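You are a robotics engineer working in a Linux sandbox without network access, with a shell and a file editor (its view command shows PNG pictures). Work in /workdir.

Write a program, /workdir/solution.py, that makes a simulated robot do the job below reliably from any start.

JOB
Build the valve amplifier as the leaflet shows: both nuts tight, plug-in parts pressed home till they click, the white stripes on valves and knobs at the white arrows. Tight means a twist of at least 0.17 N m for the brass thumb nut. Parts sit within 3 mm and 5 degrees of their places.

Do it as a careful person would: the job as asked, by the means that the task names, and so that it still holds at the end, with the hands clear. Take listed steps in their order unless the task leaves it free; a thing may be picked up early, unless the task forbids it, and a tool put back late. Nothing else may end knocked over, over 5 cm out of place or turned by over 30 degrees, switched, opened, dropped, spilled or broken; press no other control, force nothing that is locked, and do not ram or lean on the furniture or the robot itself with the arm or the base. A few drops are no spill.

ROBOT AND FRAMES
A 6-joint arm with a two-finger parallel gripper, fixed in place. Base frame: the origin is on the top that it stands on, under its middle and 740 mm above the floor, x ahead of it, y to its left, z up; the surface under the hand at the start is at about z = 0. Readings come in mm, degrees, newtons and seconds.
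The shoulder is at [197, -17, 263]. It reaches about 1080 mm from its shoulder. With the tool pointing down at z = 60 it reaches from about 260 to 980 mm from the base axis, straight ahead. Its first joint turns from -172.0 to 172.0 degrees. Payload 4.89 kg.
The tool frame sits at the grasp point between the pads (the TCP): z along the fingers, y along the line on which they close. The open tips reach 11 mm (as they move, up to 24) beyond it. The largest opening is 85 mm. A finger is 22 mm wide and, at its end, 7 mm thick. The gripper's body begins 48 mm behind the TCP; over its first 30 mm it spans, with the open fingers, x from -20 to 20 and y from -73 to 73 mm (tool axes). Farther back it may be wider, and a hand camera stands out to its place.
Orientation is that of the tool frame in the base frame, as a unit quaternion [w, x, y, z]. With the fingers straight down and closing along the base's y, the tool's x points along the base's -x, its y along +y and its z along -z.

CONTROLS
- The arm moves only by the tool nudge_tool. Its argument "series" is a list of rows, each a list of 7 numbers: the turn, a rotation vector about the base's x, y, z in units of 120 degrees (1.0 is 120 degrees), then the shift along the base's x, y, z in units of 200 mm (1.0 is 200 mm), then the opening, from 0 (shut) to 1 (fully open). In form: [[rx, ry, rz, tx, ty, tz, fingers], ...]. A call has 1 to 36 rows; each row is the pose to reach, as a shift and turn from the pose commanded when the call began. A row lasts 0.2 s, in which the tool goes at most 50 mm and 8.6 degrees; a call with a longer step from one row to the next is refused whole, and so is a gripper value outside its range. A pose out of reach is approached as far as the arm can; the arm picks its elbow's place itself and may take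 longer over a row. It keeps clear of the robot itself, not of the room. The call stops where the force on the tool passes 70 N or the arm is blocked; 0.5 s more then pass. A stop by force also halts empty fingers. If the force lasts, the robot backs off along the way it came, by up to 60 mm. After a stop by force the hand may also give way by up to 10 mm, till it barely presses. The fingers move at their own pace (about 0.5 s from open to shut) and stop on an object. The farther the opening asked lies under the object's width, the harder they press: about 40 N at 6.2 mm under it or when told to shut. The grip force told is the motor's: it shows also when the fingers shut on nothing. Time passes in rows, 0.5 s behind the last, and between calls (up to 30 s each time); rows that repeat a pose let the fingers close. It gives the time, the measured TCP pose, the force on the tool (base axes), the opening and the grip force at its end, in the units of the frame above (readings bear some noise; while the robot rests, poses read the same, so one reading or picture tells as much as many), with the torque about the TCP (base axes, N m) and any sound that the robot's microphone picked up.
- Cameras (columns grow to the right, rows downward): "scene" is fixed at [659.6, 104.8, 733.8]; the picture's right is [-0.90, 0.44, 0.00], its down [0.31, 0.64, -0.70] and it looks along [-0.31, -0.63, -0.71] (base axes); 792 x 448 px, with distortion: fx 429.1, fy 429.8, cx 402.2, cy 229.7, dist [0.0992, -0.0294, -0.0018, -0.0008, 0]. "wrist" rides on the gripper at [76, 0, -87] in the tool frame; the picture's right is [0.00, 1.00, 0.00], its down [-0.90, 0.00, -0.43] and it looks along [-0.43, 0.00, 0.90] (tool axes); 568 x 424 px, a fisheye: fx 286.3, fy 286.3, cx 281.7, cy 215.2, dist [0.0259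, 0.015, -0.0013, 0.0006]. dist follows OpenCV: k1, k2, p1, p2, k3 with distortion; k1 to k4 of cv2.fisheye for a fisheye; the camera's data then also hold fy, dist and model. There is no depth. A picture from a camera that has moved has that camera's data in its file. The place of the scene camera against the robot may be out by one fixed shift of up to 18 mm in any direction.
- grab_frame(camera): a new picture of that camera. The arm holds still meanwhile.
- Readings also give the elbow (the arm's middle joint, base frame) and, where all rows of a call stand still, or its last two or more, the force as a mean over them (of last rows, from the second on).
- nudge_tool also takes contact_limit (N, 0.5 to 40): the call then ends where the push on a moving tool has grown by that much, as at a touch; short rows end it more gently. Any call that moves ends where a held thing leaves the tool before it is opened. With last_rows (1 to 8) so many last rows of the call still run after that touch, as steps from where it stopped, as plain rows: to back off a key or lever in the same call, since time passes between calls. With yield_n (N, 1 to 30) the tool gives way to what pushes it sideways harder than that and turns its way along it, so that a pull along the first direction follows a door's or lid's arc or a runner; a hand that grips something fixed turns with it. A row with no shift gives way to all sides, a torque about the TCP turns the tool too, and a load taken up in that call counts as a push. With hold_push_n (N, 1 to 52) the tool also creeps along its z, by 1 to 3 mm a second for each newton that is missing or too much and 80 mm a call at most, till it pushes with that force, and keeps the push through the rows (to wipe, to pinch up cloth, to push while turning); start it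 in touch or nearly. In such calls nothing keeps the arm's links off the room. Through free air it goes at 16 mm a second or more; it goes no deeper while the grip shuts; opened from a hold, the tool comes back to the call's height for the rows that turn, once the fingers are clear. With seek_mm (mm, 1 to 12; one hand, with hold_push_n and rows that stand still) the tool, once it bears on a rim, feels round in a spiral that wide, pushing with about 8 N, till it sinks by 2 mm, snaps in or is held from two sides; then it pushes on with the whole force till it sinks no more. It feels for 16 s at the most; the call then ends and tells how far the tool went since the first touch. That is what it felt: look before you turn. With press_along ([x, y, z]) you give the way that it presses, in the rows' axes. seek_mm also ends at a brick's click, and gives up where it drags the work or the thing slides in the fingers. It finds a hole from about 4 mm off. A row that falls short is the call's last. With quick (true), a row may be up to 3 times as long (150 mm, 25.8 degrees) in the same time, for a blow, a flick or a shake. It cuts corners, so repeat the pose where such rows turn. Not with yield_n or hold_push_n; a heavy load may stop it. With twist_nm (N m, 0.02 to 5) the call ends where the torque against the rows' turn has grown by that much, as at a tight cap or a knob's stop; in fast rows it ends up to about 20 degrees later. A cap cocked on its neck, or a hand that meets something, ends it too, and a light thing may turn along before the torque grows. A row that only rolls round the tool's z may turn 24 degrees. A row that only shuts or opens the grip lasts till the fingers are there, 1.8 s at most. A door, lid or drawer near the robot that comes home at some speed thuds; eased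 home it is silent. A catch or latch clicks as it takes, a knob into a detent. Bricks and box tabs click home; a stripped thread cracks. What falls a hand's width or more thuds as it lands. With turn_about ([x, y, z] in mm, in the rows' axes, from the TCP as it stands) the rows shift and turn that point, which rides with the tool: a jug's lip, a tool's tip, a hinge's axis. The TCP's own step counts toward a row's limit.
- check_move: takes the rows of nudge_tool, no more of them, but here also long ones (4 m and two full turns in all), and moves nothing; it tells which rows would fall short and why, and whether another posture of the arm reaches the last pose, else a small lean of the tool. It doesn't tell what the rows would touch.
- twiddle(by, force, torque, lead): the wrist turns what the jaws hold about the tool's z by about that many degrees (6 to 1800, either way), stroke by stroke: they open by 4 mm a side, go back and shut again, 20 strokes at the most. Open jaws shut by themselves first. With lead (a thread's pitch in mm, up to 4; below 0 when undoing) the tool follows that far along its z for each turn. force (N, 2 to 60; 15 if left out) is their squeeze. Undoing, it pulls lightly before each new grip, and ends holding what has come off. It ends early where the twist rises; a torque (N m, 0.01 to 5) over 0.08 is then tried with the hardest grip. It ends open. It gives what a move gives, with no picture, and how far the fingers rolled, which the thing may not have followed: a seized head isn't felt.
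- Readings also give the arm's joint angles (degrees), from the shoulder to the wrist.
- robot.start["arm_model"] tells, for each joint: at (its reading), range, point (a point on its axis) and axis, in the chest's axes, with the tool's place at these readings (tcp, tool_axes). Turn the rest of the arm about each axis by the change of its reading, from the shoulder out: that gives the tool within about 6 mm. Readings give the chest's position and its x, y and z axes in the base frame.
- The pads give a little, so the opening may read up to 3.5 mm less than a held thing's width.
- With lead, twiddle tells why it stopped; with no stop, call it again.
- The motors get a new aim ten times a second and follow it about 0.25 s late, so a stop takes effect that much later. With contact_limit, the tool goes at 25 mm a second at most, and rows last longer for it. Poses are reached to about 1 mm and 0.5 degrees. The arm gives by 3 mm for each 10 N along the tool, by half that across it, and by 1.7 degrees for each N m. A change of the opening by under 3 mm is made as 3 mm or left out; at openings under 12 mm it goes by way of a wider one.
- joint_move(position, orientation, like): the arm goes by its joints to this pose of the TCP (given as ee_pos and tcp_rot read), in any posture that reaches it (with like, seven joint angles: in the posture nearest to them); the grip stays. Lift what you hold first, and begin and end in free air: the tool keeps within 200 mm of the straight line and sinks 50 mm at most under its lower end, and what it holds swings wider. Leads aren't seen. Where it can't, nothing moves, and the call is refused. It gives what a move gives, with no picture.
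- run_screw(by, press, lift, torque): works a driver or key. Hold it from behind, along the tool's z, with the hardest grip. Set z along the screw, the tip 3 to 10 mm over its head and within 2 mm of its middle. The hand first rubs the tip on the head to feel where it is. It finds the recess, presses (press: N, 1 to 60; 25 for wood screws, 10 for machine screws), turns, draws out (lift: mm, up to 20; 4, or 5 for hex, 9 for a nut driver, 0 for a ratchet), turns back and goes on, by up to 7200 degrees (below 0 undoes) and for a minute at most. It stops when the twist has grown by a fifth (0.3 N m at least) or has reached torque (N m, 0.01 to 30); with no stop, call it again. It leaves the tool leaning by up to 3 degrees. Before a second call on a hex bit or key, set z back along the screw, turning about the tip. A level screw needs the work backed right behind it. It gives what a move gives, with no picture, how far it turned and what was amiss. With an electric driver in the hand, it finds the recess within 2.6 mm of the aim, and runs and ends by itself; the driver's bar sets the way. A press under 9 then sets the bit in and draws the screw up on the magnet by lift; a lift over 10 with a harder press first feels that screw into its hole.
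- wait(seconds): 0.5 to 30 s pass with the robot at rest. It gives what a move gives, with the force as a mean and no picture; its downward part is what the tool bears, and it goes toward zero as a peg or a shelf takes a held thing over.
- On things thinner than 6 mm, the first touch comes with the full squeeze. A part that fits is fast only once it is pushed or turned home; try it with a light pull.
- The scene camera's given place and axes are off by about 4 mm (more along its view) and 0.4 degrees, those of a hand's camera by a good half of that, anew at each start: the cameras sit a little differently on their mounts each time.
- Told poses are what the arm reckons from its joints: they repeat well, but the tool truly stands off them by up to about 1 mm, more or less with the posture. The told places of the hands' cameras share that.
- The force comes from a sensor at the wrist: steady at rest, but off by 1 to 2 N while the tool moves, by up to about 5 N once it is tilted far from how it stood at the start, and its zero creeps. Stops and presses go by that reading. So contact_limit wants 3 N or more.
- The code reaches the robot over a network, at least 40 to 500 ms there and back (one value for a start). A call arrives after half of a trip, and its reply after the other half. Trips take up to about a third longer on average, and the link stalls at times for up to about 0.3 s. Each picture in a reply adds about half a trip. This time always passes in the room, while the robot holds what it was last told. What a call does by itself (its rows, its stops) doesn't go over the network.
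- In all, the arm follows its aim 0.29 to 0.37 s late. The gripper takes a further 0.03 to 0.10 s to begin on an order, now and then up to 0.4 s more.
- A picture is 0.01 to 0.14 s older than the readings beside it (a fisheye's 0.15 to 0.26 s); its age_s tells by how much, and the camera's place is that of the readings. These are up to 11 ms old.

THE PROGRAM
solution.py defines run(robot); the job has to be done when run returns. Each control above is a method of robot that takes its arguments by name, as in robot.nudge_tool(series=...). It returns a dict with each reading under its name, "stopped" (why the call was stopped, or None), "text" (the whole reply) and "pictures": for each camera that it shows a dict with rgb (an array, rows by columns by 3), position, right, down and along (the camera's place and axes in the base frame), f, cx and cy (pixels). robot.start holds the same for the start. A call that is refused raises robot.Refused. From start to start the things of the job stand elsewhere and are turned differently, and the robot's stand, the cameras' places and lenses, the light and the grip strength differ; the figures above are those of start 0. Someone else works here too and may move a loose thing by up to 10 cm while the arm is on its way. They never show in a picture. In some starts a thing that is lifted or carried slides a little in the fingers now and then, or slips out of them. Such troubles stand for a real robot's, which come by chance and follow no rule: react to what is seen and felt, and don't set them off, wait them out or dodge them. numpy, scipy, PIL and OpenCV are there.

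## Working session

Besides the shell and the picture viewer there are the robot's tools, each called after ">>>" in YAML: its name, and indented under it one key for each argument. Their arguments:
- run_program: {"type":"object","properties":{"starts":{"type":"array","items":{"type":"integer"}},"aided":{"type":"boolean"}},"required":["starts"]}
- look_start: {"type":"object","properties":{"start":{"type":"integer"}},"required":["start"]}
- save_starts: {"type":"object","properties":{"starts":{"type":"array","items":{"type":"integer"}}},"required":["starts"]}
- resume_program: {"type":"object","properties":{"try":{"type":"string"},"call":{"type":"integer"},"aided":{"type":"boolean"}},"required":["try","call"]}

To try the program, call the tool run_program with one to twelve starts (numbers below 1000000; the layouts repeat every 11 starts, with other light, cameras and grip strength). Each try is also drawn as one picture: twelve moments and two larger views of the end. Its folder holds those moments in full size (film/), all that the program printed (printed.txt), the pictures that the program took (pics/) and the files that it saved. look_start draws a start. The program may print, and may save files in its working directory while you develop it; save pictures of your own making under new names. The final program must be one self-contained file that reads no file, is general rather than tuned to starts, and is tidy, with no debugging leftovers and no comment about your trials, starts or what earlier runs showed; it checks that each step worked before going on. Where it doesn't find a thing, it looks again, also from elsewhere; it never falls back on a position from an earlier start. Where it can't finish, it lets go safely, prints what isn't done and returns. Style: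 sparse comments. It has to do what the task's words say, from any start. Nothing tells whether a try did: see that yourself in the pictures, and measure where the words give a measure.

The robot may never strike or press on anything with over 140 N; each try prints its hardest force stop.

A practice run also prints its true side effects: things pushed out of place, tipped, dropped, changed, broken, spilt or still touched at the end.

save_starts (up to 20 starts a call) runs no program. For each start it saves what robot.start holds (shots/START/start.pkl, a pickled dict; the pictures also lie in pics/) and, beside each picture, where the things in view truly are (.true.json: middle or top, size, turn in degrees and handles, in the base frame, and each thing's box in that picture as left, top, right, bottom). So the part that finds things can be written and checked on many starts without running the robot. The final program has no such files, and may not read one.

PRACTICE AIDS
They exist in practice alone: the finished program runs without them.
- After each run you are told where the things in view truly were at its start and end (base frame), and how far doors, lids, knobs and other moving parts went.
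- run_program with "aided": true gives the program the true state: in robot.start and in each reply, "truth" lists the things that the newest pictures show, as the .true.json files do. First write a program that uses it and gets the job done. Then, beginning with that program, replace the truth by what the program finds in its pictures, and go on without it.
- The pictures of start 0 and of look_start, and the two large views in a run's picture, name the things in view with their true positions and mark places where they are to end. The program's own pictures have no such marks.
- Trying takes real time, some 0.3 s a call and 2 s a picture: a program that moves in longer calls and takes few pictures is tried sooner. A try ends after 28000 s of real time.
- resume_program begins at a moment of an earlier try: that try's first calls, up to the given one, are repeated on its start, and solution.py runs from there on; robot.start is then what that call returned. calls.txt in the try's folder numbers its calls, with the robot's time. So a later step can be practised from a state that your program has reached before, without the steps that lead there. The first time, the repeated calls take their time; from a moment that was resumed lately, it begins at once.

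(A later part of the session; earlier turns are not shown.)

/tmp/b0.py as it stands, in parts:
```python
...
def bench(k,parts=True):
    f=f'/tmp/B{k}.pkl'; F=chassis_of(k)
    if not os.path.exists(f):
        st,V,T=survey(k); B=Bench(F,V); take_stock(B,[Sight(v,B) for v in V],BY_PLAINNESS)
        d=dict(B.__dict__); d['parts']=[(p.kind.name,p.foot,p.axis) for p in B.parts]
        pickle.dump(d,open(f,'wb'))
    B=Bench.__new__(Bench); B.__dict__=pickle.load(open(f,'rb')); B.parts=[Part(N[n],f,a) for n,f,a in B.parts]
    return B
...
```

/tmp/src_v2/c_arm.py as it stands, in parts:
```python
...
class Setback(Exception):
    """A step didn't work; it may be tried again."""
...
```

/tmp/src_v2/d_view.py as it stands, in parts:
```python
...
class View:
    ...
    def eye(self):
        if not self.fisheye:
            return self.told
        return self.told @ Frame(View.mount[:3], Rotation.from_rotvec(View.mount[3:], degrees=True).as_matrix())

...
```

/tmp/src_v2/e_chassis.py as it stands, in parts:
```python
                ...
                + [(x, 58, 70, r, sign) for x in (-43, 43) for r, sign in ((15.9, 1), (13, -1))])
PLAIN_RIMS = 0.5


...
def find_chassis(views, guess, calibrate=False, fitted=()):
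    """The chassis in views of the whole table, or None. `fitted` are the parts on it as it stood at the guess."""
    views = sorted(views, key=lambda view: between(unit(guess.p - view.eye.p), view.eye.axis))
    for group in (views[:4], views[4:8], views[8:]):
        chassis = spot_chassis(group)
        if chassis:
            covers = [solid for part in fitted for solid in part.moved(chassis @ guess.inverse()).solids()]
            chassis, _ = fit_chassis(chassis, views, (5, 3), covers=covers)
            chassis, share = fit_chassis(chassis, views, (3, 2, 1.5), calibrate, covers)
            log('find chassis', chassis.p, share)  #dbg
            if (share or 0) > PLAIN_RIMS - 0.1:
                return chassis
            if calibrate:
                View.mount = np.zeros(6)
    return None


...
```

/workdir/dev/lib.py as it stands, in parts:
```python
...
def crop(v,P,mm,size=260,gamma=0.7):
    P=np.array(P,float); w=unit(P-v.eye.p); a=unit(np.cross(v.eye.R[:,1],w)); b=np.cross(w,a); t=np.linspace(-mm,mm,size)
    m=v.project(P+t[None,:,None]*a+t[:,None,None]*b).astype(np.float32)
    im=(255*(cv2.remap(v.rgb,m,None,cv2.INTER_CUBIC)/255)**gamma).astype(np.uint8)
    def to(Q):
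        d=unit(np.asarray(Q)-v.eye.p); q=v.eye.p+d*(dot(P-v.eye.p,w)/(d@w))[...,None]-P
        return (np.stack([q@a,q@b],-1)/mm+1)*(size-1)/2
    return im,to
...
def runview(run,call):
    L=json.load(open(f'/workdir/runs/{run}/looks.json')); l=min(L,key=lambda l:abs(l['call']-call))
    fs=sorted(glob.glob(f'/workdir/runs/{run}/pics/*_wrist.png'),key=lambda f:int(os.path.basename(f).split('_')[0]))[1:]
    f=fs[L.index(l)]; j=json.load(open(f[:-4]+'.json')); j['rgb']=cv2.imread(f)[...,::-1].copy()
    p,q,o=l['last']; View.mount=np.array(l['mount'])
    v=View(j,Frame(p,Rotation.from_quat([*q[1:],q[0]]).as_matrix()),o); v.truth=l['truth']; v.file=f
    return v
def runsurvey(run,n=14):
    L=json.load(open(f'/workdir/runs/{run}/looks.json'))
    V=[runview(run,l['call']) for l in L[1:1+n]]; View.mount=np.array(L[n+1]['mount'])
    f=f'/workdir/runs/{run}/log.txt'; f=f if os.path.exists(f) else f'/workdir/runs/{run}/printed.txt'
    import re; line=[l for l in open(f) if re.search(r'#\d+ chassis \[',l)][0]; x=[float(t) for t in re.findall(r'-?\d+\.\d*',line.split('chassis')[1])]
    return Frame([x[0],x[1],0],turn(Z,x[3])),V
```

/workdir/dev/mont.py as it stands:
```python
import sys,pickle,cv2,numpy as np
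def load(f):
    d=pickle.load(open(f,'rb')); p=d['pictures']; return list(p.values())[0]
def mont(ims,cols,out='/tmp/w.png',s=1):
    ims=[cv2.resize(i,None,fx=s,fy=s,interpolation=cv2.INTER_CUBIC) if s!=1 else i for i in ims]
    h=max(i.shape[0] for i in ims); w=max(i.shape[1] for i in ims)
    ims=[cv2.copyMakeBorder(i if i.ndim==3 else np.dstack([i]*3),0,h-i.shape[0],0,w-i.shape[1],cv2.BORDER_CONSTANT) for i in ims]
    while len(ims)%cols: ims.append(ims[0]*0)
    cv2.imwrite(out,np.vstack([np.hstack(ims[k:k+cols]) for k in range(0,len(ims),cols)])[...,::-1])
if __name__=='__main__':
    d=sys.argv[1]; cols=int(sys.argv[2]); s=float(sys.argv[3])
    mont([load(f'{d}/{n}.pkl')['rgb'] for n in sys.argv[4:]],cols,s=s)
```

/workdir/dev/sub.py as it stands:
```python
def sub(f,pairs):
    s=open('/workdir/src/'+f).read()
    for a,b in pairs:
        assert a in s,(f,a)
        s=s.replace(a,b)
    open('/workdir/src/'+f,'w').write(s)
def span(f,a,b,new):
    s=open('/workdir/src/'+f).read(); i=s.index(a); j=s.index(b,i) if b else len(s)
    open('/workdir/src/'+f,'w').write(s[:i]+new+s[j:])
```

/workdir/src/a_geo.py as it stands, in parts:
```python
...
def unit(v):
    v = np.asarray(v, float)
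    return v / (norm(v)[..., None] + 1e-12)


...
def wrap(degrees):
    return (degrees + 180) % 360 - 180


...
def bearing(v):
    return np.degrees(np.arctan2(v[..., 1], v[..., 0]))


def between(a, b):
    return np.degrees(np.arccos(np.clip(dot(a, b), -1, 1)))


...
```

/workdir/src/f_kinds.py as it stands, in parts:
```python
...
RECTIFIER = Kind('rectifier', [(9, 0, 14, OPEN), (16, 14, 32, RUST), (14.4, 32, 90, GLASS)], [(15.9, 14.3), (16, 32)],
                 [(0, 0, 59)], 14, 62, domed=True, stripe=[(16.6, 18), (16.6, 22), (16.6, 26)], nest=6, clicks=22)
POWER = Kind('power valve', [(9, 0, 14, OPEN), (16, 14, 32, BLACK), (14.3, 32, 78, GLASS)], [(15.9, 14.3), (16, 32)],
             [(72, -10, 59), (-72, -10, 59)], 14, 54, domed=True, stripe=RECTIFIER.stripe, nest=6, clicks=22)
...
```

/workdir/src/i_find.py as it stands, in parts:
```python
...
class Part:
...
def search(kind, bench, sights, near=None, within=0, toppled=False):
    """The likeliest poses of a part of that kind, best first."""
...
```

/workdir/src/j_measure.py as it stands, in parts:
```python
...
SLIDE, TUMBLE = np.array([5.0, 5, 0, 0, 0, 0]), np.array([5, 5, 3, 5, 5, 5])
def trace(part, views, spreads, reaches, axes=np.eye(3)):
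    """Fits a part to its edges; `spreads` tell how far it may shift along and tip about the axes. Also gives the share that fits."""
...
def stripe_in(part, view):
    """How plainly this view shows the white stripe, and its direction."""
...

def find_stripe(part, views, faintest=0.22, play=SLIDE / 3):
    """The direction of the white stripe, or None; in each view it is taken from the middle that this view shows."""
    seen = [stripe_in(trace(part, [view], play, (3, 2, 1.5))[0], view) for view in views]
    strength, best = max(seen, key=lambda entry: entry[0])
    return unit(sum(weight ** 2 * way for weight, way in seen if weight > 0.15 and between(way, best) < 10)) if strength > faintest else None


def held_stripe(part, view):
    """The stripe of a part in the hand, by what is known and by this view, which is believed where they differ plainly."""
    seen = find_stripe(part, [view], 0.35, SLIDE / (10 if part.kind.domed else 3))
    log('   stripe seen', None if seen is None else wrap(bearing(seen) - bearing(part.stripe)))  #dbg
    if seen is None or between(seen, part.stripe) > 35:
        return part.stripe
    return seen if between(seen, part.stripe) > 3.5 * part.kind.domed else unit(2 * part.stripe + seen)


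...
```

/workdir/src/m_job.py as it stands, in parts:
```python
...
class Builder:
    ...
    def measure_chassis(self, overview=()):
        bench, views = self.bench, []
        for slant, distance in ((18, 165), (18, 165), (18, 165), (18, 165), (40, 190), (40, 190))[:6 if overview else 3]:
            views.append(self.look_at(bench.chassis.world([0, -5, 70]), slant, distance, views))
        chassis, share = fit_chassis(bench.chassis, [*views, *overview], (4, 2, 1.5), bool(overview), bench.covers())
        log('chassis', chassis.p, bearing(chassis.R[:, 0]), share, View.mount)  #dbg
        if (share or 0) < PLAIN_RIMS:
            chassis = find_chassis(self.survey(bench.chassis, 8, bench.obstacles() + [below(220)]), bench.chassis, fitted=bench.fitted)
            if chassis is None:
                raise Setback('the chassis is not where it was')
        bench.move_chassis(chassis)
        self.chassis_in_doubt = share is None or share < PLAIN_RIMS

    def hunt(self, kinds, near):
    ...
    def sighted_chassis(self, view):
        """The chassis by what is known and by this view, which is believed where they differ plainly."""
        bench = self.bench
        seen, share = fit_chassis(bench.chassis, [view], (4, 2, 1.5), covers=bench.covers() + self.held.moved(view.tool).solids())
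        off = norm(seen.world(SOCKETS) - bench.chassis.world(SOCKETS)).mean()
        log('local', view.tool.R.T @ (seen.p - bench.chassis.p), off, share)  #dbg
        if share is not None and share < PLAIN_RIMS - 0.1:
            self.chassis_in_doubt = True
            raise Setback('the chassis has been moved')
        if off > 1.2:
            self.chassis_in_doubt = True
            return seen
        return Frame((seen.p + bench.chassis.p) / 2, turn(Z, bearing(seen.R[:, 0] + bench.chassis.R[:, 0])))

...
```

```bash
cd /workdir && cat > /tmp/a8.py <<'EOF'
exec(open('/workdir/dev/lib.py').read())
import re
def log(*a): pass
ims=[]
for run in sys.argv[1:]:
    L=open(f'runs/{run}/log.txt').read().split('\n'); F=runsurvey(run,1)[0]
    for l in L:
        m=re.search(r'#(\d+) +(hold|error [-\d.]+) <(recti|power) \[([^\]]*)\]',l)
        if not m: continue
        mid=np.array(m[4].split(),float); kind=RECTIFIER if m[3]=='recti' else POWER
        if mid[2]<95: continue
        v=runview(run,int(m[1])); p=Part(kind,mid-Z*kind.length/2)
        q=trace(p,[v],SLIDE/10,(3,2,1.5))[0]; s,w=stripe_in(q,v); front=bearing(-F.R[:,1]); sight=unit(v.eye.p-p.foot-22*Z)
        print(run,m[1],m[3],f'strength {s:.2f} err {wrap(bearing(w)-front):.1f} az {wrap(bearing(sight)-front):.0f} slant {between(sight,Z):.0f}')
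        if kind is RECTIFIER: ims.append(crop(v,p.foot+22*Z,26,300)[0])
mont(ims)
EOF
python3 /tmp/a8.py 021_start18 021_start16 021_start19 021_start24
```

```text
021_start18 459 recti strength 0.33 err 0.0 az 30 slant 33
021_start18 464 recti strength 0.38 err 1.8 az 31 slant 33
021_start18 466 recti strength 0.54 err 0.9 az 30 slant 33
021_start18 493 power strength 1.30 err 3.2 az 16 slant 35
021_start18 498 power strength 1.06 err -2.1 az 12 slant 35
021_start18 500 power strength 0.94 err -1.5 az 12 slant 35
021_start18 526 power strength 1.28 err -2.6 az 0 slant 35
021_start18 531 power strength 1.19 err -2.4 az 1 slant 35
021_start18 533 power strength 1.17 err -1.8 az 2 slant 35
021_start16 421 recti strength 1.15 err -1.7 az -1 slant 27
021_start16 426 recti strength 0.86 err -1.0 az -1 slant 26
021_start16 428 recti strength 0.82 err -0.7 az -1 slant 26
021_start16 453 power strength 1.29 err 2.4 az 29 slant 35
021_start16 458 power strength 1.18 err 1.8 az 28 slant 35
021_start16 460 power strength 1.07 err 2.1 az 28 slant 35
021_start16 486 power strength 1.40 err -0.1 az -1 slant 35
021_start16 491 power strength 1.19 err -0.9 az -1 slant 35
021_start16 493 power strength 1.21 err -0.6 az -1 slant 36
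021_start19 471 recti strength 0.97 err -1.2 az -1 slant 27
021_start19 476 recti strength 0.88 err 0.1 az -1 slant 27
021_start19 478 recti strength 0.88 err 0.9 az -1 slant 27
021_start19 500 power strength 1.47 err -1.3 az -0 slant 52
021_start19 505 power strength 1.38 err -0.9 az 0 slant 52
021_start19 507 power strength 1.41 err -0.9 az 0 slant 53
021_start19 592 power strength 1.34 err -1.4 az -1 slant 35
021_start19 596 power strength 1.21 err -1.2 az -1 slant 35
021_start19 598 power strength 1.19 err -1.2 az -1 slant 35
021_start24 437 recti strength 1.18 err -2.9 az 0 slant 26
021_start24 441 recti strength 0.83 err -0.3 az 1 slant 26
021_start24 443 recti strength 0.85 err -0.3 az 1 slant 26
021_start24 467 power strength 0.77 err 0.8 az 31 slant 35
021_start24 472 power strength 0.64 err 0.3 az 29 slant 35
021_start24 474 power strength 0.81 err 0.5 az 29 slant 35
021_start24 497 power strength 0.83 err -1.9 az 30 slant 34
021_start24 502 power strength 0.79 err 0.4 az 31 slant 35
021_start24 504 power strength 0.66 err 0.4 az 30 slant 35Traceback (most recent call last):
  File "/tmp/a8.py", line 16, in <module>
    mont(ims)
    ~~~~^^^^^
TypeError: mont() missing 1 required positional argument: 'cols'
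```

View /tmp/w.png

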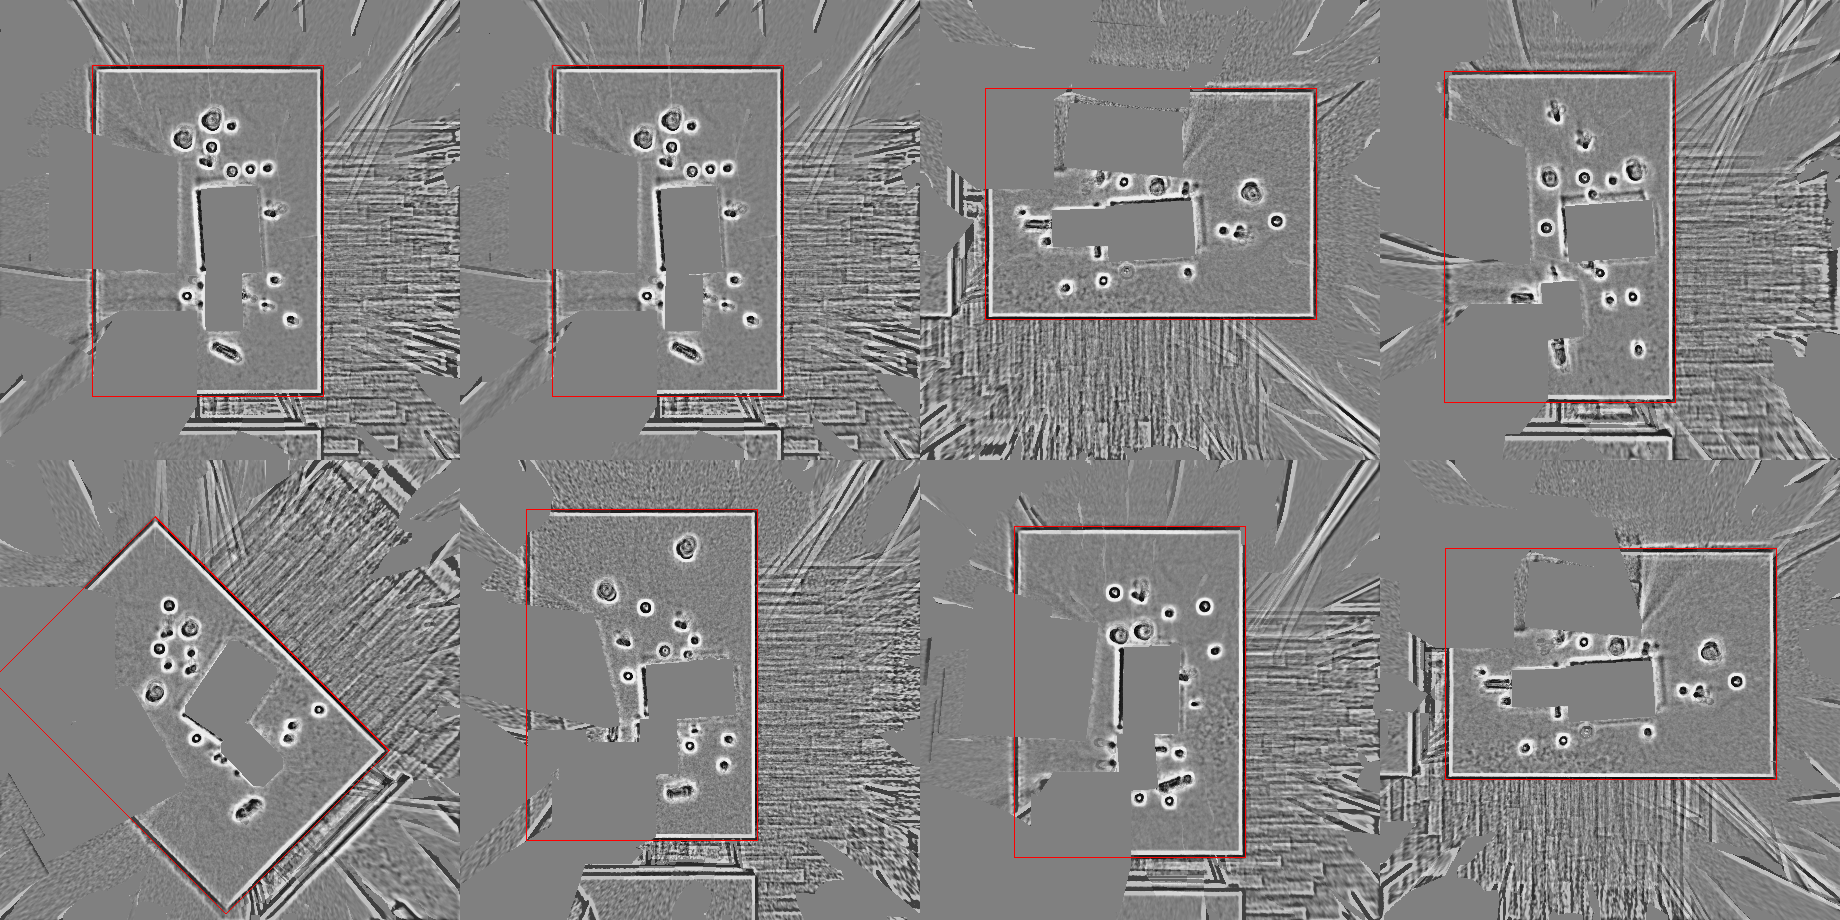

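```bash
cd /workdir && cat > /tmp/e.py <<'EOF'
exec(open('/workdir/dev/sub.py').read())
sub('j_measure.py',[('def find_stripe(part, views, faintest=0.22, play=SLIDE / 3):','def find_stripe(part, views, play=SLIDE / 3):'),
('if strength > faintest else None','if strength > 0.22 else None'),('find_stripe(part, [view], 0.35, SLIDE','find_stripe(part, [view], SLIDE'),
('unit(2 * part.stripe + seen)','unit(part.stripe + seen)')])
sub('e_chassis.py',[('PLAIN_RIMS = 0.5\n','SOME_RIMS, PLAIN_RIMS = 0.3, 0.6\n'),('(share or 0) > PLAIN_RIMS - 0.1','(share or 0) > SOME_RIMS + 0.1')])
sub('m_job.py',[('        if (share or 0) < PLAIN_RIMS:','        if (share or 0) < SOME_RIMS:'),
('share is None or share < PLAIN_RIMS\n','(share or 0) < SOME_RIMS\n'),
('''share < PLAIN_RIMS - 0.1:
            self.chassis_in_doubt = True
            raise Setback('the chassis has been moved')
''','''share < SOME_RIMS - 0.05:
            self.chassis_in_doubt = True
            raise Setback('the chassis has been moved')
        if (share or 0) < PLAIN_RIMS:
            return bench.chassis
''')])
EOF
python3 /tmp/e.py; ./mk.sh
```

```text
1959 solution.py
```

>>> run_program:
  starts: [22,23,15,20,21,14,17,35]

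```text
start 22: the simulator could not run this start; take another

start 23: the simulator could not run this start; take another

start 15: the simulator could not run this start; take another

start 20: the simulator could not run this start; take another

start 21: the simulator could not run this start; take another

start 14: the simulator could not run this start; take another

start 17: the simulator could not run this start; take another

start 35: the simulator could not run this start; take another
```

```bash
cd /workdir; ls -la runs | tail -12; ls -la runs/022* 2>/dev/null | head -30; df -h /workdir /tmp; du -sh runs; free -m; ps aux --sort=-%cpu | head -5
```

```text
drwxr-xr-x  4 agent agent 4096 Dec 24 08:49 021_start16
drwxr-xr-x  4 agent agent 4096 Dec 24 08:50 021_start18
drwxr-xr-x  4 agent agent 4096 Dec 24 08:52 021_start19
drwxr-xr-x  4 agent agent 4096 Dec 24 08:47 021_start24
drwxr-xr-x  4 agent agent 4096 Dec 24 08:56 022_start14
drwxr-xr-x  4 agent agent 4096 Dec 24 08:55 022_start15
drwxr-xr-x  4 agent agent 4096 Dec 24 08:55 022_start17
drwxr-xr-x  4 agent agent 4096 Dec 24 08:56 022_start20
drwxr-xr-x  4 agent agent 4096 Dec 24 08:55 022_start21
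drwxr-xr-x  4 agent agent 4096 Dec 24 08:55 022_start22
drwxr-xr-x  4 agent agent 4096 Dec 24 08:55 022_start23
drwxr-xr-x  4 agent agent 4096 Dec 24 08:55 022_start35
runs/022_start14:
total 124
drwxr-xr-x  4 agent agent   4096 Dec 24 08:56 .
drwxr-xr-x 65 agent agent   4096 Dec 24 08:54 ..
drwxr-xr-x  2 agent agent   4096 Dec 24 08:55 .link
-rw-r--r--  1 agent agent    172 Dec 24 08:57 log.txt
drwxr-xr-x  2 agent agent   4096 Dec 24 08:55 pics
-rw-r--r--  1 agent agent      0 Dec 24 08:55 printed.txt
-rw-r--r--  1 agent agent 102414 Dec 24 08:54 solution.py

runs/022_start15:
total 124
drwxr-xr-x  4 agent agent   4096 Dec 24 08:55 .
drwxr-xr-x 65 agent agent   4096 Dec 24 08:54 ..
drwxr-xr-x  2 agent agent   4096 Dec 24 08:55 .link
-rw-r--r--  1 agent agent    172 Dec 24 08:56 log.txt
drwxr-xr-x  2 agent agent   4096 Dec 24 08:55 pics
-rw-r--r--  1 agent agent      0 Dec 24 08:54 printed.txt
-rw-r--r--  1 agent agent 102414 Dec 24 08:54 solution.py

runs/022_start17:
total 124
drwxr-xr-x  4 agent agent   4096 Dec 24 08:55 .
drwxr-xr-x 65 agent agent   4096 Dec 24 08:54 ..
drwxr-xr-x  2 agent agent   4096 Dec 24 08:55 .link
-rw-r--r--  1 agent agent    169 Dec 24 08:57 log.txt
drwxr-xr-x  2 agent agent   4096 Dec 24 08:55 pics
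-rw-r--r--  1 agent agent      0 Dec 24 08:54 printed.txt
-rw-r--r--  1 agent agent 102414 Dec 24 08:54 solution.py

Filesystem      Size  Used Avail Use% Mounted on
/dev/vda        252G  3.9G   78G   5% /
/dev/vda        252G  3.9G   78G   5% /
2.3G	runs
               total        used        free      shared  buff/cache   available
Mem:            3984         290        3771          13          92        3693
Swap:              0           0           0
USER       PID %CPU %MEM    VSZ   RSS TTY      STAT START   TIME COMMAND
root         1  0.3  0.3  70072 14952 ?        S<Ll Dec23   2:32 /process_api --firecracker-init --addr 0.0.0.0:2024 --max-ws-buffer-size 32768 --block-local-connections --log-vsock-port 5002 --control-vsock-port 5001 --listen-vsock-port 2024 --tcp-readiness-only --auth-required
root        51  0.2  0.0      0     0 ?        S    Dec23   1:44 [kswapd0]
root      7841  0.1  0.0      0     0 ?        I    09:06   0:00 [kworker/0:0-events]
```

```bash
cd /workdir && ls && wc -l src/* solution.py && cat mk.sh && free -m && nproc
```

```text
dev
mk.sh
pics
runs
shots
solution.py
src
start0
   138 src/a_geo.py
    83 src/b_kin.py
   135 src/c_arm.py
    90 src/d_view.py
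    98 src/e_chassis.py
   114 src/f_kinds.py
    39 src/g_colour.py
   162 src/h_bench.py
   261 src/i_find.py
   132 src/j_measure.py
   242 src/k_plan.py
   428 src/m_job.py
  1959 solution.py
  3881 total
#!/bin/sh
cd /workdir
if [ "$1" = final ]; then cat src/[a-y]_*.py | grep -v '#dbg$' > solution.py; else cat src/[a-y]_*.py dev/z_dev.py > solution.py; fi
python3 -c "import solution" && wc -l solution.py
               total        used        free      shared  buff/cache   available
Mem:            3984         348        3539          13         322        3636
Swap:              0           0           0
2
```

```bash
cd /workdir && cat src/a_geo.py src/b_kin.py src/c_arm.py src/d_view.py
```

```text
"""Builds the valve amplifier in the order of its leaflet."""
from contextlib import suppress

import cv2
import numpy as np
from scipy import ndimage
from scipy.optimize import least_squares
from scipy.spatial.transform import Rotation

X, Y, Z = np.eye(3)


# ---------------------------------------------------------------- geometry

def norm(v):
    return np.linalg.norm(v, axis=-1)


def unit(v):
    v = np.asarray(v, float)
    return v / (norm(v)[..., None] + 1e-12)


def dot(a, b):
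    return (a * b).sum(-1)


def wrap(degrees):
    return (degrees + 180) % 360 - 180


def heading(degrees):
    a = np.radians(degrees)
    return np.stack([np.cos(a), np.sin(a), 0 * a], -1)


def bearing(v):
    return np.degrees(np.arctan2(v[..., 1], v[..., 0]))


def between(a, b):
    return np.degrees(np.arccos(np.clip(dot(a, b), -1, 1)))


def turn(axis, degrees):
    vector = np.radians(degrees)[..., None] * axis
    return Rotation.from_rotvec(vector.reshape(-1, 3)).as_matrix().reshape(vector.shape[:-1] + (3, 3))


def swing(a, b):
    """The smallest rotation that takes direction a to b."""
    axis = np.cross(a, b)
    return turn(unit(axis) if norm(axis) > 1e-9 else X, between(a, b))


def rotvec(R):
    return Rotation.from_matrix(R).as_rotvec(degrees=True)


def apply(R, v):
    return (R @ np.asarray(v, float)[..., None])[..., 0]


def downward(yaw, pitch=0.0):
    """Tool axes with the camera on the side `yaw`; pitch tips the fingers toward that side."""
    return turn(Z, yaw) @ np.diag([1.0, -1.0, -1.0]) @ turn(Y, pitch)


def grid(*axes):
    return [a.ravel() for a in np.meshgrid(*[np.asarray(a, float) for a in axes], indexing='ij')]


class Frame:
    """One or many rigid poses."""

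    def __init__(self, p, R=np.eye(3)):
        self.p, self.R = np.asarray(p, float), np.asarray(R, float)

    def __matmul__(self, other):
        return Frame(self.p + apply(self.R, other.p), self.R @ other.R)

    def __getitem__(self, i):
        return Frame(self.p[i], self.R[i])

    def inverse(self):
        back = np.swapaxes(self.R, -1, -2)
        return Frame(-apply(back, self.p), back)

    def shifted(self, by):
        p = self.p + by
        return Frame(p, np.broadcast_to(self.R, p.shape[:-1] + (3, 3)))

    def world(self, points):
        return np.asarray(points, float) @ np.swapaxes(self.R, -1, -2) + (self.p if self.p.ndim == 1 else self.p[..., None, :])

    def local(self, points):
        return (points - self.p) @ self.R

    @property
    def axis(self):
        return self.R[..., 2]


class Box:
    def __init__(self, frame, low, high):
        self.frame, self.middle, self.half = frame, np.add(low, high) / 2, np.subtract(high, low) / 2

    def distance(self, points):
        d = np.abs(self.frame.local(points) - self.middle) - self.half
        return norm(np.maximum(d, 0)) + np.minimum(d.max(-1), 0)

    def hit_by(self, origin, rays):
        start, way = self.frame.local(origin) - self.middle, rays @ self.frame.R + 1e-9
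        a, b = (-self.half - start) / way, (self.half - start) / way
        enter, leave = np.minimum(a, b).max(-1), np.maximum(a, b).min(-1)
        return np.where((enter < leave) & (enter > 0), enter, np.inf)


class Drum:
    def __init__(self, frame, radius, low, high):
        self.frame, self.radius, self.middle, self.half = frame, radius, (low + high) / 2, (high - low) / 2

    def distance(self, points):
        q = self.frame.local(points)
        a, b = np.hypot(q[..., 0], q[..., 1]) - self.radius, np.abs(q[..., 2] - self.middle) - self.half
        return np.hypot(np.maximum(a, 0), np.maximum(b, 0)) + np.minimum(np.maximum(a, b), 0)


class Walls:
    """Whatever lies outside all of some solids."""

    def __init__(self, *rooms):
        self.rooms = rooms

    def distance(self, points):
        return -np.min([room.distance(points) for room in self.rooms], 0)


# ---------------------------------------------------------------- the arm's shape

SHOULDER = np.array([60.0, 0.0, 262.9])
UPPER_ARM, FOREARM, WRIST, HAND = 425.0, 392.0, 100.0, 242.0
JOINT_RANGE = np.array([[-168, 168], [-10, 110], [9, 162], [-64, 271], [12, 168], [-172, 172]], float)
PEDESTAL = Box(Frame([0, 0, 0]), (-130, -215, 0), (148, 132, 105))
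POST = Drum(Frame([-95, -168, 0]), 38, 0, 1200)
COLUMN = Drum(Frame([60, 0, 0]), 80, 0, 350)
CAMERA = Frame([75.7, 0, -88.3], np.array([[0, 1, 0], [-0.902, 0, -0.4317], [-0.4317, 0, 0.902]]).T)


def joints(tool):
    """Joint angles for tool poses, elbow up and wrist down."""
    t, x = tool.R[..., 2], tool.R[..., 0]
    centre = tool.p - HAND * t - SHOULDER
    q1 = np.arctan2(centre[..., 1], centre[..., 0]) - np.arcsin(np.clip(134 / norm(centre[..., :2]), -1, 1))
    out = heading(np.degrees(q1))
    lean = np.arctan2(-dot(t, out), -t[..., 2])
    link = np.cos(lean)[..., None] * out - np.sin(lean)[..., None] * Z
    a, b = dot(centre - WRIST * link, out), (centre - WRIST * link)[..., 2]
    q3 = np.arccos(np.clip((a * a + b * b - UPPER_ARM ** 2 - FOREARM ** 2) / (2 * UPPER_ARM * FOREARM), -1, 1))
    q2 = np.arctan2(a, b) - np.arctan2(FOREARM * np.sin(q3), UPPER_ARM + FOREARM * np.cos(q3))
    q5 = np.arccos(np.clip(dot(t, np.cross(Z, out)), -1, 1))
    q6 = np.arctan2(dot(x, np.cross(link, t)), -dot(x, link))
    return np.degrees(np.stack([q1, q2, q3, q2 + q3 - lean, q5, q6], -1))


def skeleton(q):
    """Tool poses for joint angles, with the elbow, the three wrist points and the sideways direction."""
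    _, q2, q3, q4, q5, q6 = np.moveaxis(np.radians(q)[..., None], -2, 0)
    out = heading(q[..., 0])
    side, lean = np.cross(Z, out), q2 + q3 - q4
    elbow = SHOULDER + UPPER_ARM * (np.sin(q2) * out + np.cos(q2) * Z)
    first = elbow + FOREARM * (np.sin(q2 + q3) * out + np.cos(q2 + q3) * Z) + 7 * side
    link = np.cos(lean) * out - np.sin(lean) * Z
    second = first + 127 * side
    third = second + WRIST * link
    t = np.sin(q5) * (-np.cos(lean) * Z - np.sin(lean) * out) + np.cos(q5) * side
    x = -np.cos(q6) * link + np.sin(q6) * np.cross(link, t)
    return Frame(third + HAND * t, np.stack([x, np.cross(t, x), t], -1)), elbow, first, second, third, side


def tip_reach(opening):
    return np.interp(opening, [0, 12, 25, 40, 55, 70, 85], [23.8, 24.3, 23.9, 22.6, 19.8, 16.2, 10.8])


def hand_balls(opening):
    """The hand as balls (x, y, z, radius) in the tool frame."""
    tip, y = tip_reach(opening), opening / 2
    half = [(x, y + 3.5, tip - z, 3.5) for x in (-7.5, 0, 7.5) for z in (3.5, 10, 17, 24, 31)]
    half += [(x, y + 0.5, tip - 0.5, 0.5) for x in (-10.5, 10.5)] + [(x, y + 6.5, tip - 0.5, 0.5) for x in (-10.5, 10.5)]
    half += [(x, y + 10.5, tip - z, 3.5) for x in (-4, 4) for z in (17, 24, 31)]
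    half += [(x, y + out, tip - z, 7) for x in (-6, 6) for out, z in ((8, 42), (17, 49), (25.5, 51))]
    knuckle = np.array([55 + opening / 12, -64 - opening * 0.27])
    half += [(x, *(knuckle * k + np.array([y + 25.5, tip - 51]) * (1 - k)), 8) for x in (-4, 4) for k in (0.25, 0.5, 0.75, 1)]
    half += [(x, (y + 8) * (1 - k) + 13 * k, (tip - 45) * (1 - k) - 78 * k, 7) for x in (-12, 12) for k in (0.1, 0.4)]
    half += [(x, out, -63, 15) for x in (-8, 8) for out in (6, 22)] + [(0, 42, -80, 13), (82, 10, -101, 19), (55, 8, -112, 16)]
    body = [(0, 0, -z, 41) for z in (110, 135, 165, 200)]
    return np.array(half + [(x, -y, z, r) for x, y, z, r in half] + body)


def clearance(tool, opening, obstacles, load=None):
    """For each pose: the room left by the obstacles, the room left by the robot itself, and the hand's lowest point."""
    q = joints(tool)
    reached, elbow, first, second, third, side = skeleton(q)
    balls = hand_balls(opening) if load is None else np.vstack([hand_balls(opening), load])
    hand, size = tool.world(balls[:, :3]), balls[:, 3]
    wrist = np.stack([first, (first + second) / 2, second, (second + third) / 2, third], 1)
    links = np.stack([elbow + 138 * side] + [elbow + (first - elbow) * k for k in np.arange(0, 0.9, 0.14)], 1)
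    arm, girth = np.concatenate([wrist, links], 1), np.array([70, 70, 70, 56, 56, 64, 64] + [54] * 6)

    def gap(things, centres, radii):
        return (np.min([thing.distance(centres) for thing in things], 0) - radii).min(-1)

    bulky = np.concatenate([hand[:, size > 15], wrist[:, 2:]], 1) - (SHOULDER + 138 * side)[:, None]
    way = unit(elbow - SHOULDER)[:, None]
    off = norm(bulky - np.clip(dot(bulky, way), 0, UPPER_ARM)[..., None] * way) - np.r_[size[size > 15], girth[2:5]]
    room = gap([PEDESTAL, *obstacles], np.concatenate([hand, arm], 1), np.r_[size, girth])
    ease = np.min([gap([POST, COLUMN], hand, size), gap([POST], arm, girth), gap([COLUMN], wrist, girth[:5]), off.min(-1) - 70], 0)
    inside = ((q > JOINT_RANGE[:, 0]) & (q < JOINT_RANGE[:, 1])).all(-1) & (norm(reached.p - tool.p) < 1)
    return np.array([room, np.where(inside, ease, -99.0), (hand[..., 2] - size).min(-1)])


# ---------------------------------------------------------------- moving

class Setback(Exception):
    """A step didn't work; it may be tried again."""


class Arm:
    def __init__(self, robot):
        self.robot, self.asked, self.load, self.heard, self.failed = robot, 85.0, None, '', []
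        self.note(robot.start)

    def note(self, reading):
        w, x, y, z = reading['tcp_rot']
        self.pose = Frame(reading['ee_pos'], Rotation.from_quat([x, y, z, w]).as_matrix())
        self.opening, self.force = reading['opening'], np.array(reading['contact_force'], float)
        self.stopped, self.text = reading['stopped'], reading['text']
        self.heard += str(reading.get('heard') or '')

    def order(self, control, **arguments):
        try:
            reading = getattr(self.robot, control)(**arguments)
        except self.robot.Refused as refusal:
            raise Setback(f'a move was refused ({refusal})') from refusal
        self.note(reading)
        return reading

    def send(self, turns, shifts, **options):
        rows = np.column_stack([np.divide(turns, 120), np.divide(shifts, 200), np.full(len(turns), self.asked / 85)])
        self.order('nudge_tool', series=rows.tolist(), **options)

    def line(self, goal, step=45, rest=1, **options):
        way, twist = goal.p - self.pose.p, rotvec(goal.R @ self.pose.R.T)
        n = int(np.clip(np.ceil(max(norm(way) / step, norm(twist) / 8)), 1, 36 - rest))
        share = np.minimum(np.arange(1, n + 1 + rest) / n, 1)[:, None]
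        self.send(twist * share, way * share, **options)

    def arrive(self, goal, within=5):
        if norm(self.pose.p - goal.p) > within:
            self.failed.append(goal)
            raise Setback(f'the arm fell short ({self.stopped or "out of reach"})')

    def settle(self, goal):
        for _ in range(2):
            if norm(goal.p - self.pose.p) > 0.3 or norm(rotvec(goal.R @ self.pose.R.T)) > 0.4:
                self.line(goal)

    def feel(self, goal, force, step=4):
        """Moves toward the goal till it meets that force; gives the distance left."""
        way = unit(goal.p - self.pose.p)
        self.line(goal, step, contact_limit=force)
        return (goal.p - self.pose.p) @ way

    def relax(self):
        if norm(self.force) > 5:
            self.line(self.pose.shifted(self.force * [0.1, 0.1, 0.3]))

    def grip(self, opening):
        self.asked = float(np.clip(opening, 0, 85))
        self.line(self.pose, rest=2)

    def route(self, goal, obstacles):
        """Poses, one a row, from here to the goal by way of raised poses where the direct way is too tight."""
        ends = [joints(self.pose), joints(goal)]
        opening = self.asked if self.load is None else self.opening

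        def room(poses):
            return clearance(poses, opening, obstacles, self.load)

        def raised(q, pose, height):
            out = heading(q[0])
            straight = Frame([*pose.p[:2], max(height, pose.p[2])], pose.R)
            reach = np.clip(dot(pose.p - SHOULDER, out), 430, 760)
            level = Frame((SHOULDER + reach * out + 134 * np.cross(Z, out)) * [1, 1, 0] + height * Z, downward(q[0] + 180 - q[5]))
            return [joints(f) for f in (straight, level) if room(f[None]).min() > 0]

        vias = [[[]] + [[q] for height in (240, 330, 430) for q in raised(end, pose, height)] for end, pose in zip(ends, (self.pose, goal))]
        ways = [np.array([ends[0], *a, *b, ends[1]]) for a in vias[0] for b in vias[1]]
        ways.sort(key=lambda way: norm(np.diff(skeleton(way)[0].p, axis=0)).sum() + 20 * len(way))
        at_ends = room(skeleton(np.array(ends))[0])
        best = (-np.inf, None)
        for way in ways:
            poses = skeleton(np.concatenate([self.spread(a, b) for a, b in zip(way, way[1:])]))[0]
            wanted = np.minimum(*[at_ends[:, i, None] - 4 + 0.15 * norm(poses.p - end.p) for i, end in enumerate((self.pose, goal))])
            spare = (room(poses) - np.minimum(wanted, [[18], [5], [18]])).min()
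            best = max(best, (spare, poses), key=lambda entry: entry[0])
            if spare >= 0:
                break
        if best[0] < -12:
            self.failed.append(goal)
            raise Setback('no free way for the arm')
        return best[1]

    @staticmethod
    def spread(a, b):
        poses = skeleton(np.linspace(a, b, 41))[0]
        cost = np.maximum(norm(np.diff(poses.p, axis=0)) / 42, norm(rotvec(poses.R[1:] @ np.swapaxes(poses.R[:-1], 1, 2))) / 7.8)
        run = np.r_[0, np.cumsum(cost + 1e-6)]
        share = np.interp(np.linspace(0, run[-1], int(np.ceil(run[-1])) + 1)[1:], run, np.linspace(0, 1, 41))
        return a + (b - a) * share[:, None]

    def travel(self, goal, obstacles):
        poses, done = self.route(goal, obstacles), 0
        while done < len(poses.p):
            left = len(poses.p) - done
            rows = list(range(done, done + (left if left <= 21 else 18)))
            done = rows[-1] + 1
            part = poses[rows + rows[-1:]]
            self.send(rotvec(part.R @ self.pose.R.T), part.p - self.pose.p)
            self.arrive(part[-1], 6)

    def reaches(self, poses, obstacles):
        """Asks whether the arm could travel to the first of these poses and go on through the others."""
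        try:
            way = self.route(poses[0], obstacles)
        except Setback:
            return False
        poses = [way[i] for i in range(0, len(way.p), 1 + len(way.p) // 24)] + poses
        turns = [np.zeros(3)]
        for pose in poses:
            short = rotvec(pose.R @ self.pose.R.T)
            turns.append(min((short, short - 360 * unit(short)), key=lambda twist: norm(twist - turns[-1])))
        rows = [[*twist / 120, *(pose.p - self.pose.p) / 200, self.asked / 85] for twist, pose in zip(turns[1:], poses)]
        with suppress(self.robot.Refused):
            return 'would fall short' not in self.robot.check_move(series=rows)['text']
        return True

    def shunned(self, poses):
        """How often a move to about these poses has failed."""
        return sum(((norm(poses.p - pose.p) < 40) * (0.35 * (poses.axis @ pose.axis > 0.993) + 0.65 * (dot(poses.R, pose.R).sum(-1) > 2.94))
                    for pose in self.failed), np.zeros(len(poses.p)))

    def look(self):
        return View(self.robot.grab_frame(camera='wrist')['pictures']['wrist'], self.pose, self.opening)


# ---------------------------------------------------------------- pictures

class View:
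    """A picture with its camera. `mount` is the correction that all pictures of the hand's camera share."""
    mount = np.zeros(6)

    def __init__(self, picture, tool=None, opening=85.0):
        self.rgb, self.tool, self.opening = np.asarray(picture['rgb'])[..., :3], tool, opening
        u, _, v = np.linalg.svd(np.array([picture['right'], picture['down'], picture['along']], float).T)
        self.told = Frame(picture['position'], u @ v)
        self.K = np.array([[picture['f'], 0, picture['cx']], [0, picture['fy'], picture['cy']], [0, 0, 1.0]])
        self.dist, self.fisheye = np.array(picture['dist'], float), picture['model'] == 'fisheye'
        self.image = self.rgb.astype(np.float32)
        self.smooth = cv2.GaussianBlur(self.image, (0, 0), 0.6)
        self.free = self.unhidden()

    def unhidden(self):
        """1 where neither the hand nor the lens's rim hides the room."""
        free = np.zeros(self.rgb.shape[:2], np.uint8)
        free[3:-3, 3:-3] = 1
        if self.fisheye:
            rows, cols = np.indices(free.shape)
            free[np.hypot(cols - self.K[0, 2], rows - self.K[1, 2]) > 1.09 * self.K[0, 0]] = 0
        if self.tool is not None:
            for *centre, radius in hand_balls(self.opening):
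                if centre[2] > -85:
                    centre = self.tool.world(centre)
                    size = self.K[0, 0] * np.arcsin(min(radius / norm(centre - self.eye.p), 1))
                    cv2.circle(free, np.round(self.project(centre)).astype(int).tolist(), int(size * 1.1 + 4), 0, -1)
        return free.astype(np.float32)

    @property
    def eye(self):
        if not self.fisheye:
            return self.told
        return self.told @ Frame(View.mount[:3], Rotation.from_rotvec(View.mount[3:], degrees=True).as_matrix())

    def project(self, points):
        c, k = self.eye.local(points), self.dist
        if self.fisheye:
            r = np.hypot(c[..., 0], c[..., 1]) + 1e-9
            t = np.arctan2(r, c[..., 2])
            s = t * t
            xy = c[..., :2] * (t * (1 + s * (k[0] + s * (k[1] + s * (k[2] + s * k[3])))) / r)[..., None]
        else:
            a, b = np.clip(np.moveaxis(c[..., :2] / np.maximum(c[..., 2:], 1), -1, 0), -1.3, 1.3)
            s = a * a + b * b
            gain = 1 + s * (k[0] + s * (k[1] + s * k[4]))
            xy = np.stack([a * gain + 2 * k[2] * a * b + k[3] * (s + 2 * a * a),
                           b * gain + 2 * k[3] * a * b + k[2] * (s + 2 * b * b)], -1)
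        return xy * self.K[[0, 1], [0, 1]] + self.K[:2, 2]

    def rays(self, pixels):
        undo = cv2.fisheye.undistortPoints if self.fisheye else cv2.undistortPoints
        flat = undo(np.asarray(pixels, float).reshape(-1, 1, 2), self.K, self.dist).reshape(-1, 2)
        return unit(np.c_[flat, np.ones(len(flat))] @ self.eye.R.T).reshape(np.shape(pixels)[:-1] + (3,))


def sample(image, pixels):
    """Bilinear values of an image at pixels; zero outside it."""
    flat = np.asarray(pixels, np.float32).reshape(-1, 2)
    padded = np.zeros((-(-len(flat) // 512) * 512, 2), np.float32)
    padded[:len(flat)] = flat
    values = cv2.remap(image, padded.reshape(-1, 512, 2), None, cv2.INTER_LINEAR)
    return values.reshape(len(padded), -1)[:len(flat)].reshape(np.shape(pixels)[:-1] + image.shape[2:])


def find_edges(view, points, tangents, reach, signed=False):
    """The plainest step across each edge, if signed only from bright to dark: pixels, normals, and which were found."""
    pixels = view.project(points)
    along = unit(view.project(points + 0.1 * tangents) - pixels)
    normals = along[:, ::-1] * [-1, 1]
    steps = np.arange(-reach - 0.75, reach + 0.76, 0.25)
    profile = np.mean([sample(view.smooth, (pixels + k * along)[:, None] + steps[:, None] * normals[:, None]) for k in (-0.7, 0.7)], 0)
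    profile = ndimage.gaussian_filter1d(profile, 1.5, axis=1)
    before, after = profile[:, :-4], profile[:, 4:]
    fall = before.min(-1) - after.min(-1) if signed else norm(before - after)
    k, i = (fall * (1 - 0.5 * (steps[2:-2] / reach) ** 2 * (not signed)))[:, 1:-1].argmax(1) + 1, np.arange(len(points))
    a, b, c = fall[i, k - 1], fall[i, k], fall[i, k + 1]
    nudge = 0.125 * (a - c) / np.minimum(a - 2 * b + c, -1e-6)
    found = (b > (8 if signed else 5)) & (np.abs(nudge) < 0.4) & (sample(view.free, pixels) > 0.99)
    return pixels + (steps[k + 2] + nudge)[:, None] * normals, normals, found


def aimed(target, yaw, pitch, distance):
    """Tool poses from which the camera sees the target at that distance, above the fingers."""
    R = downward(yaw, pitch)
    return Frame(target - apply(R, CAMERA.p + np.multiply.outer(distance, CAMERA.R @ turn(X, 6.0) @ Z)), R)
```

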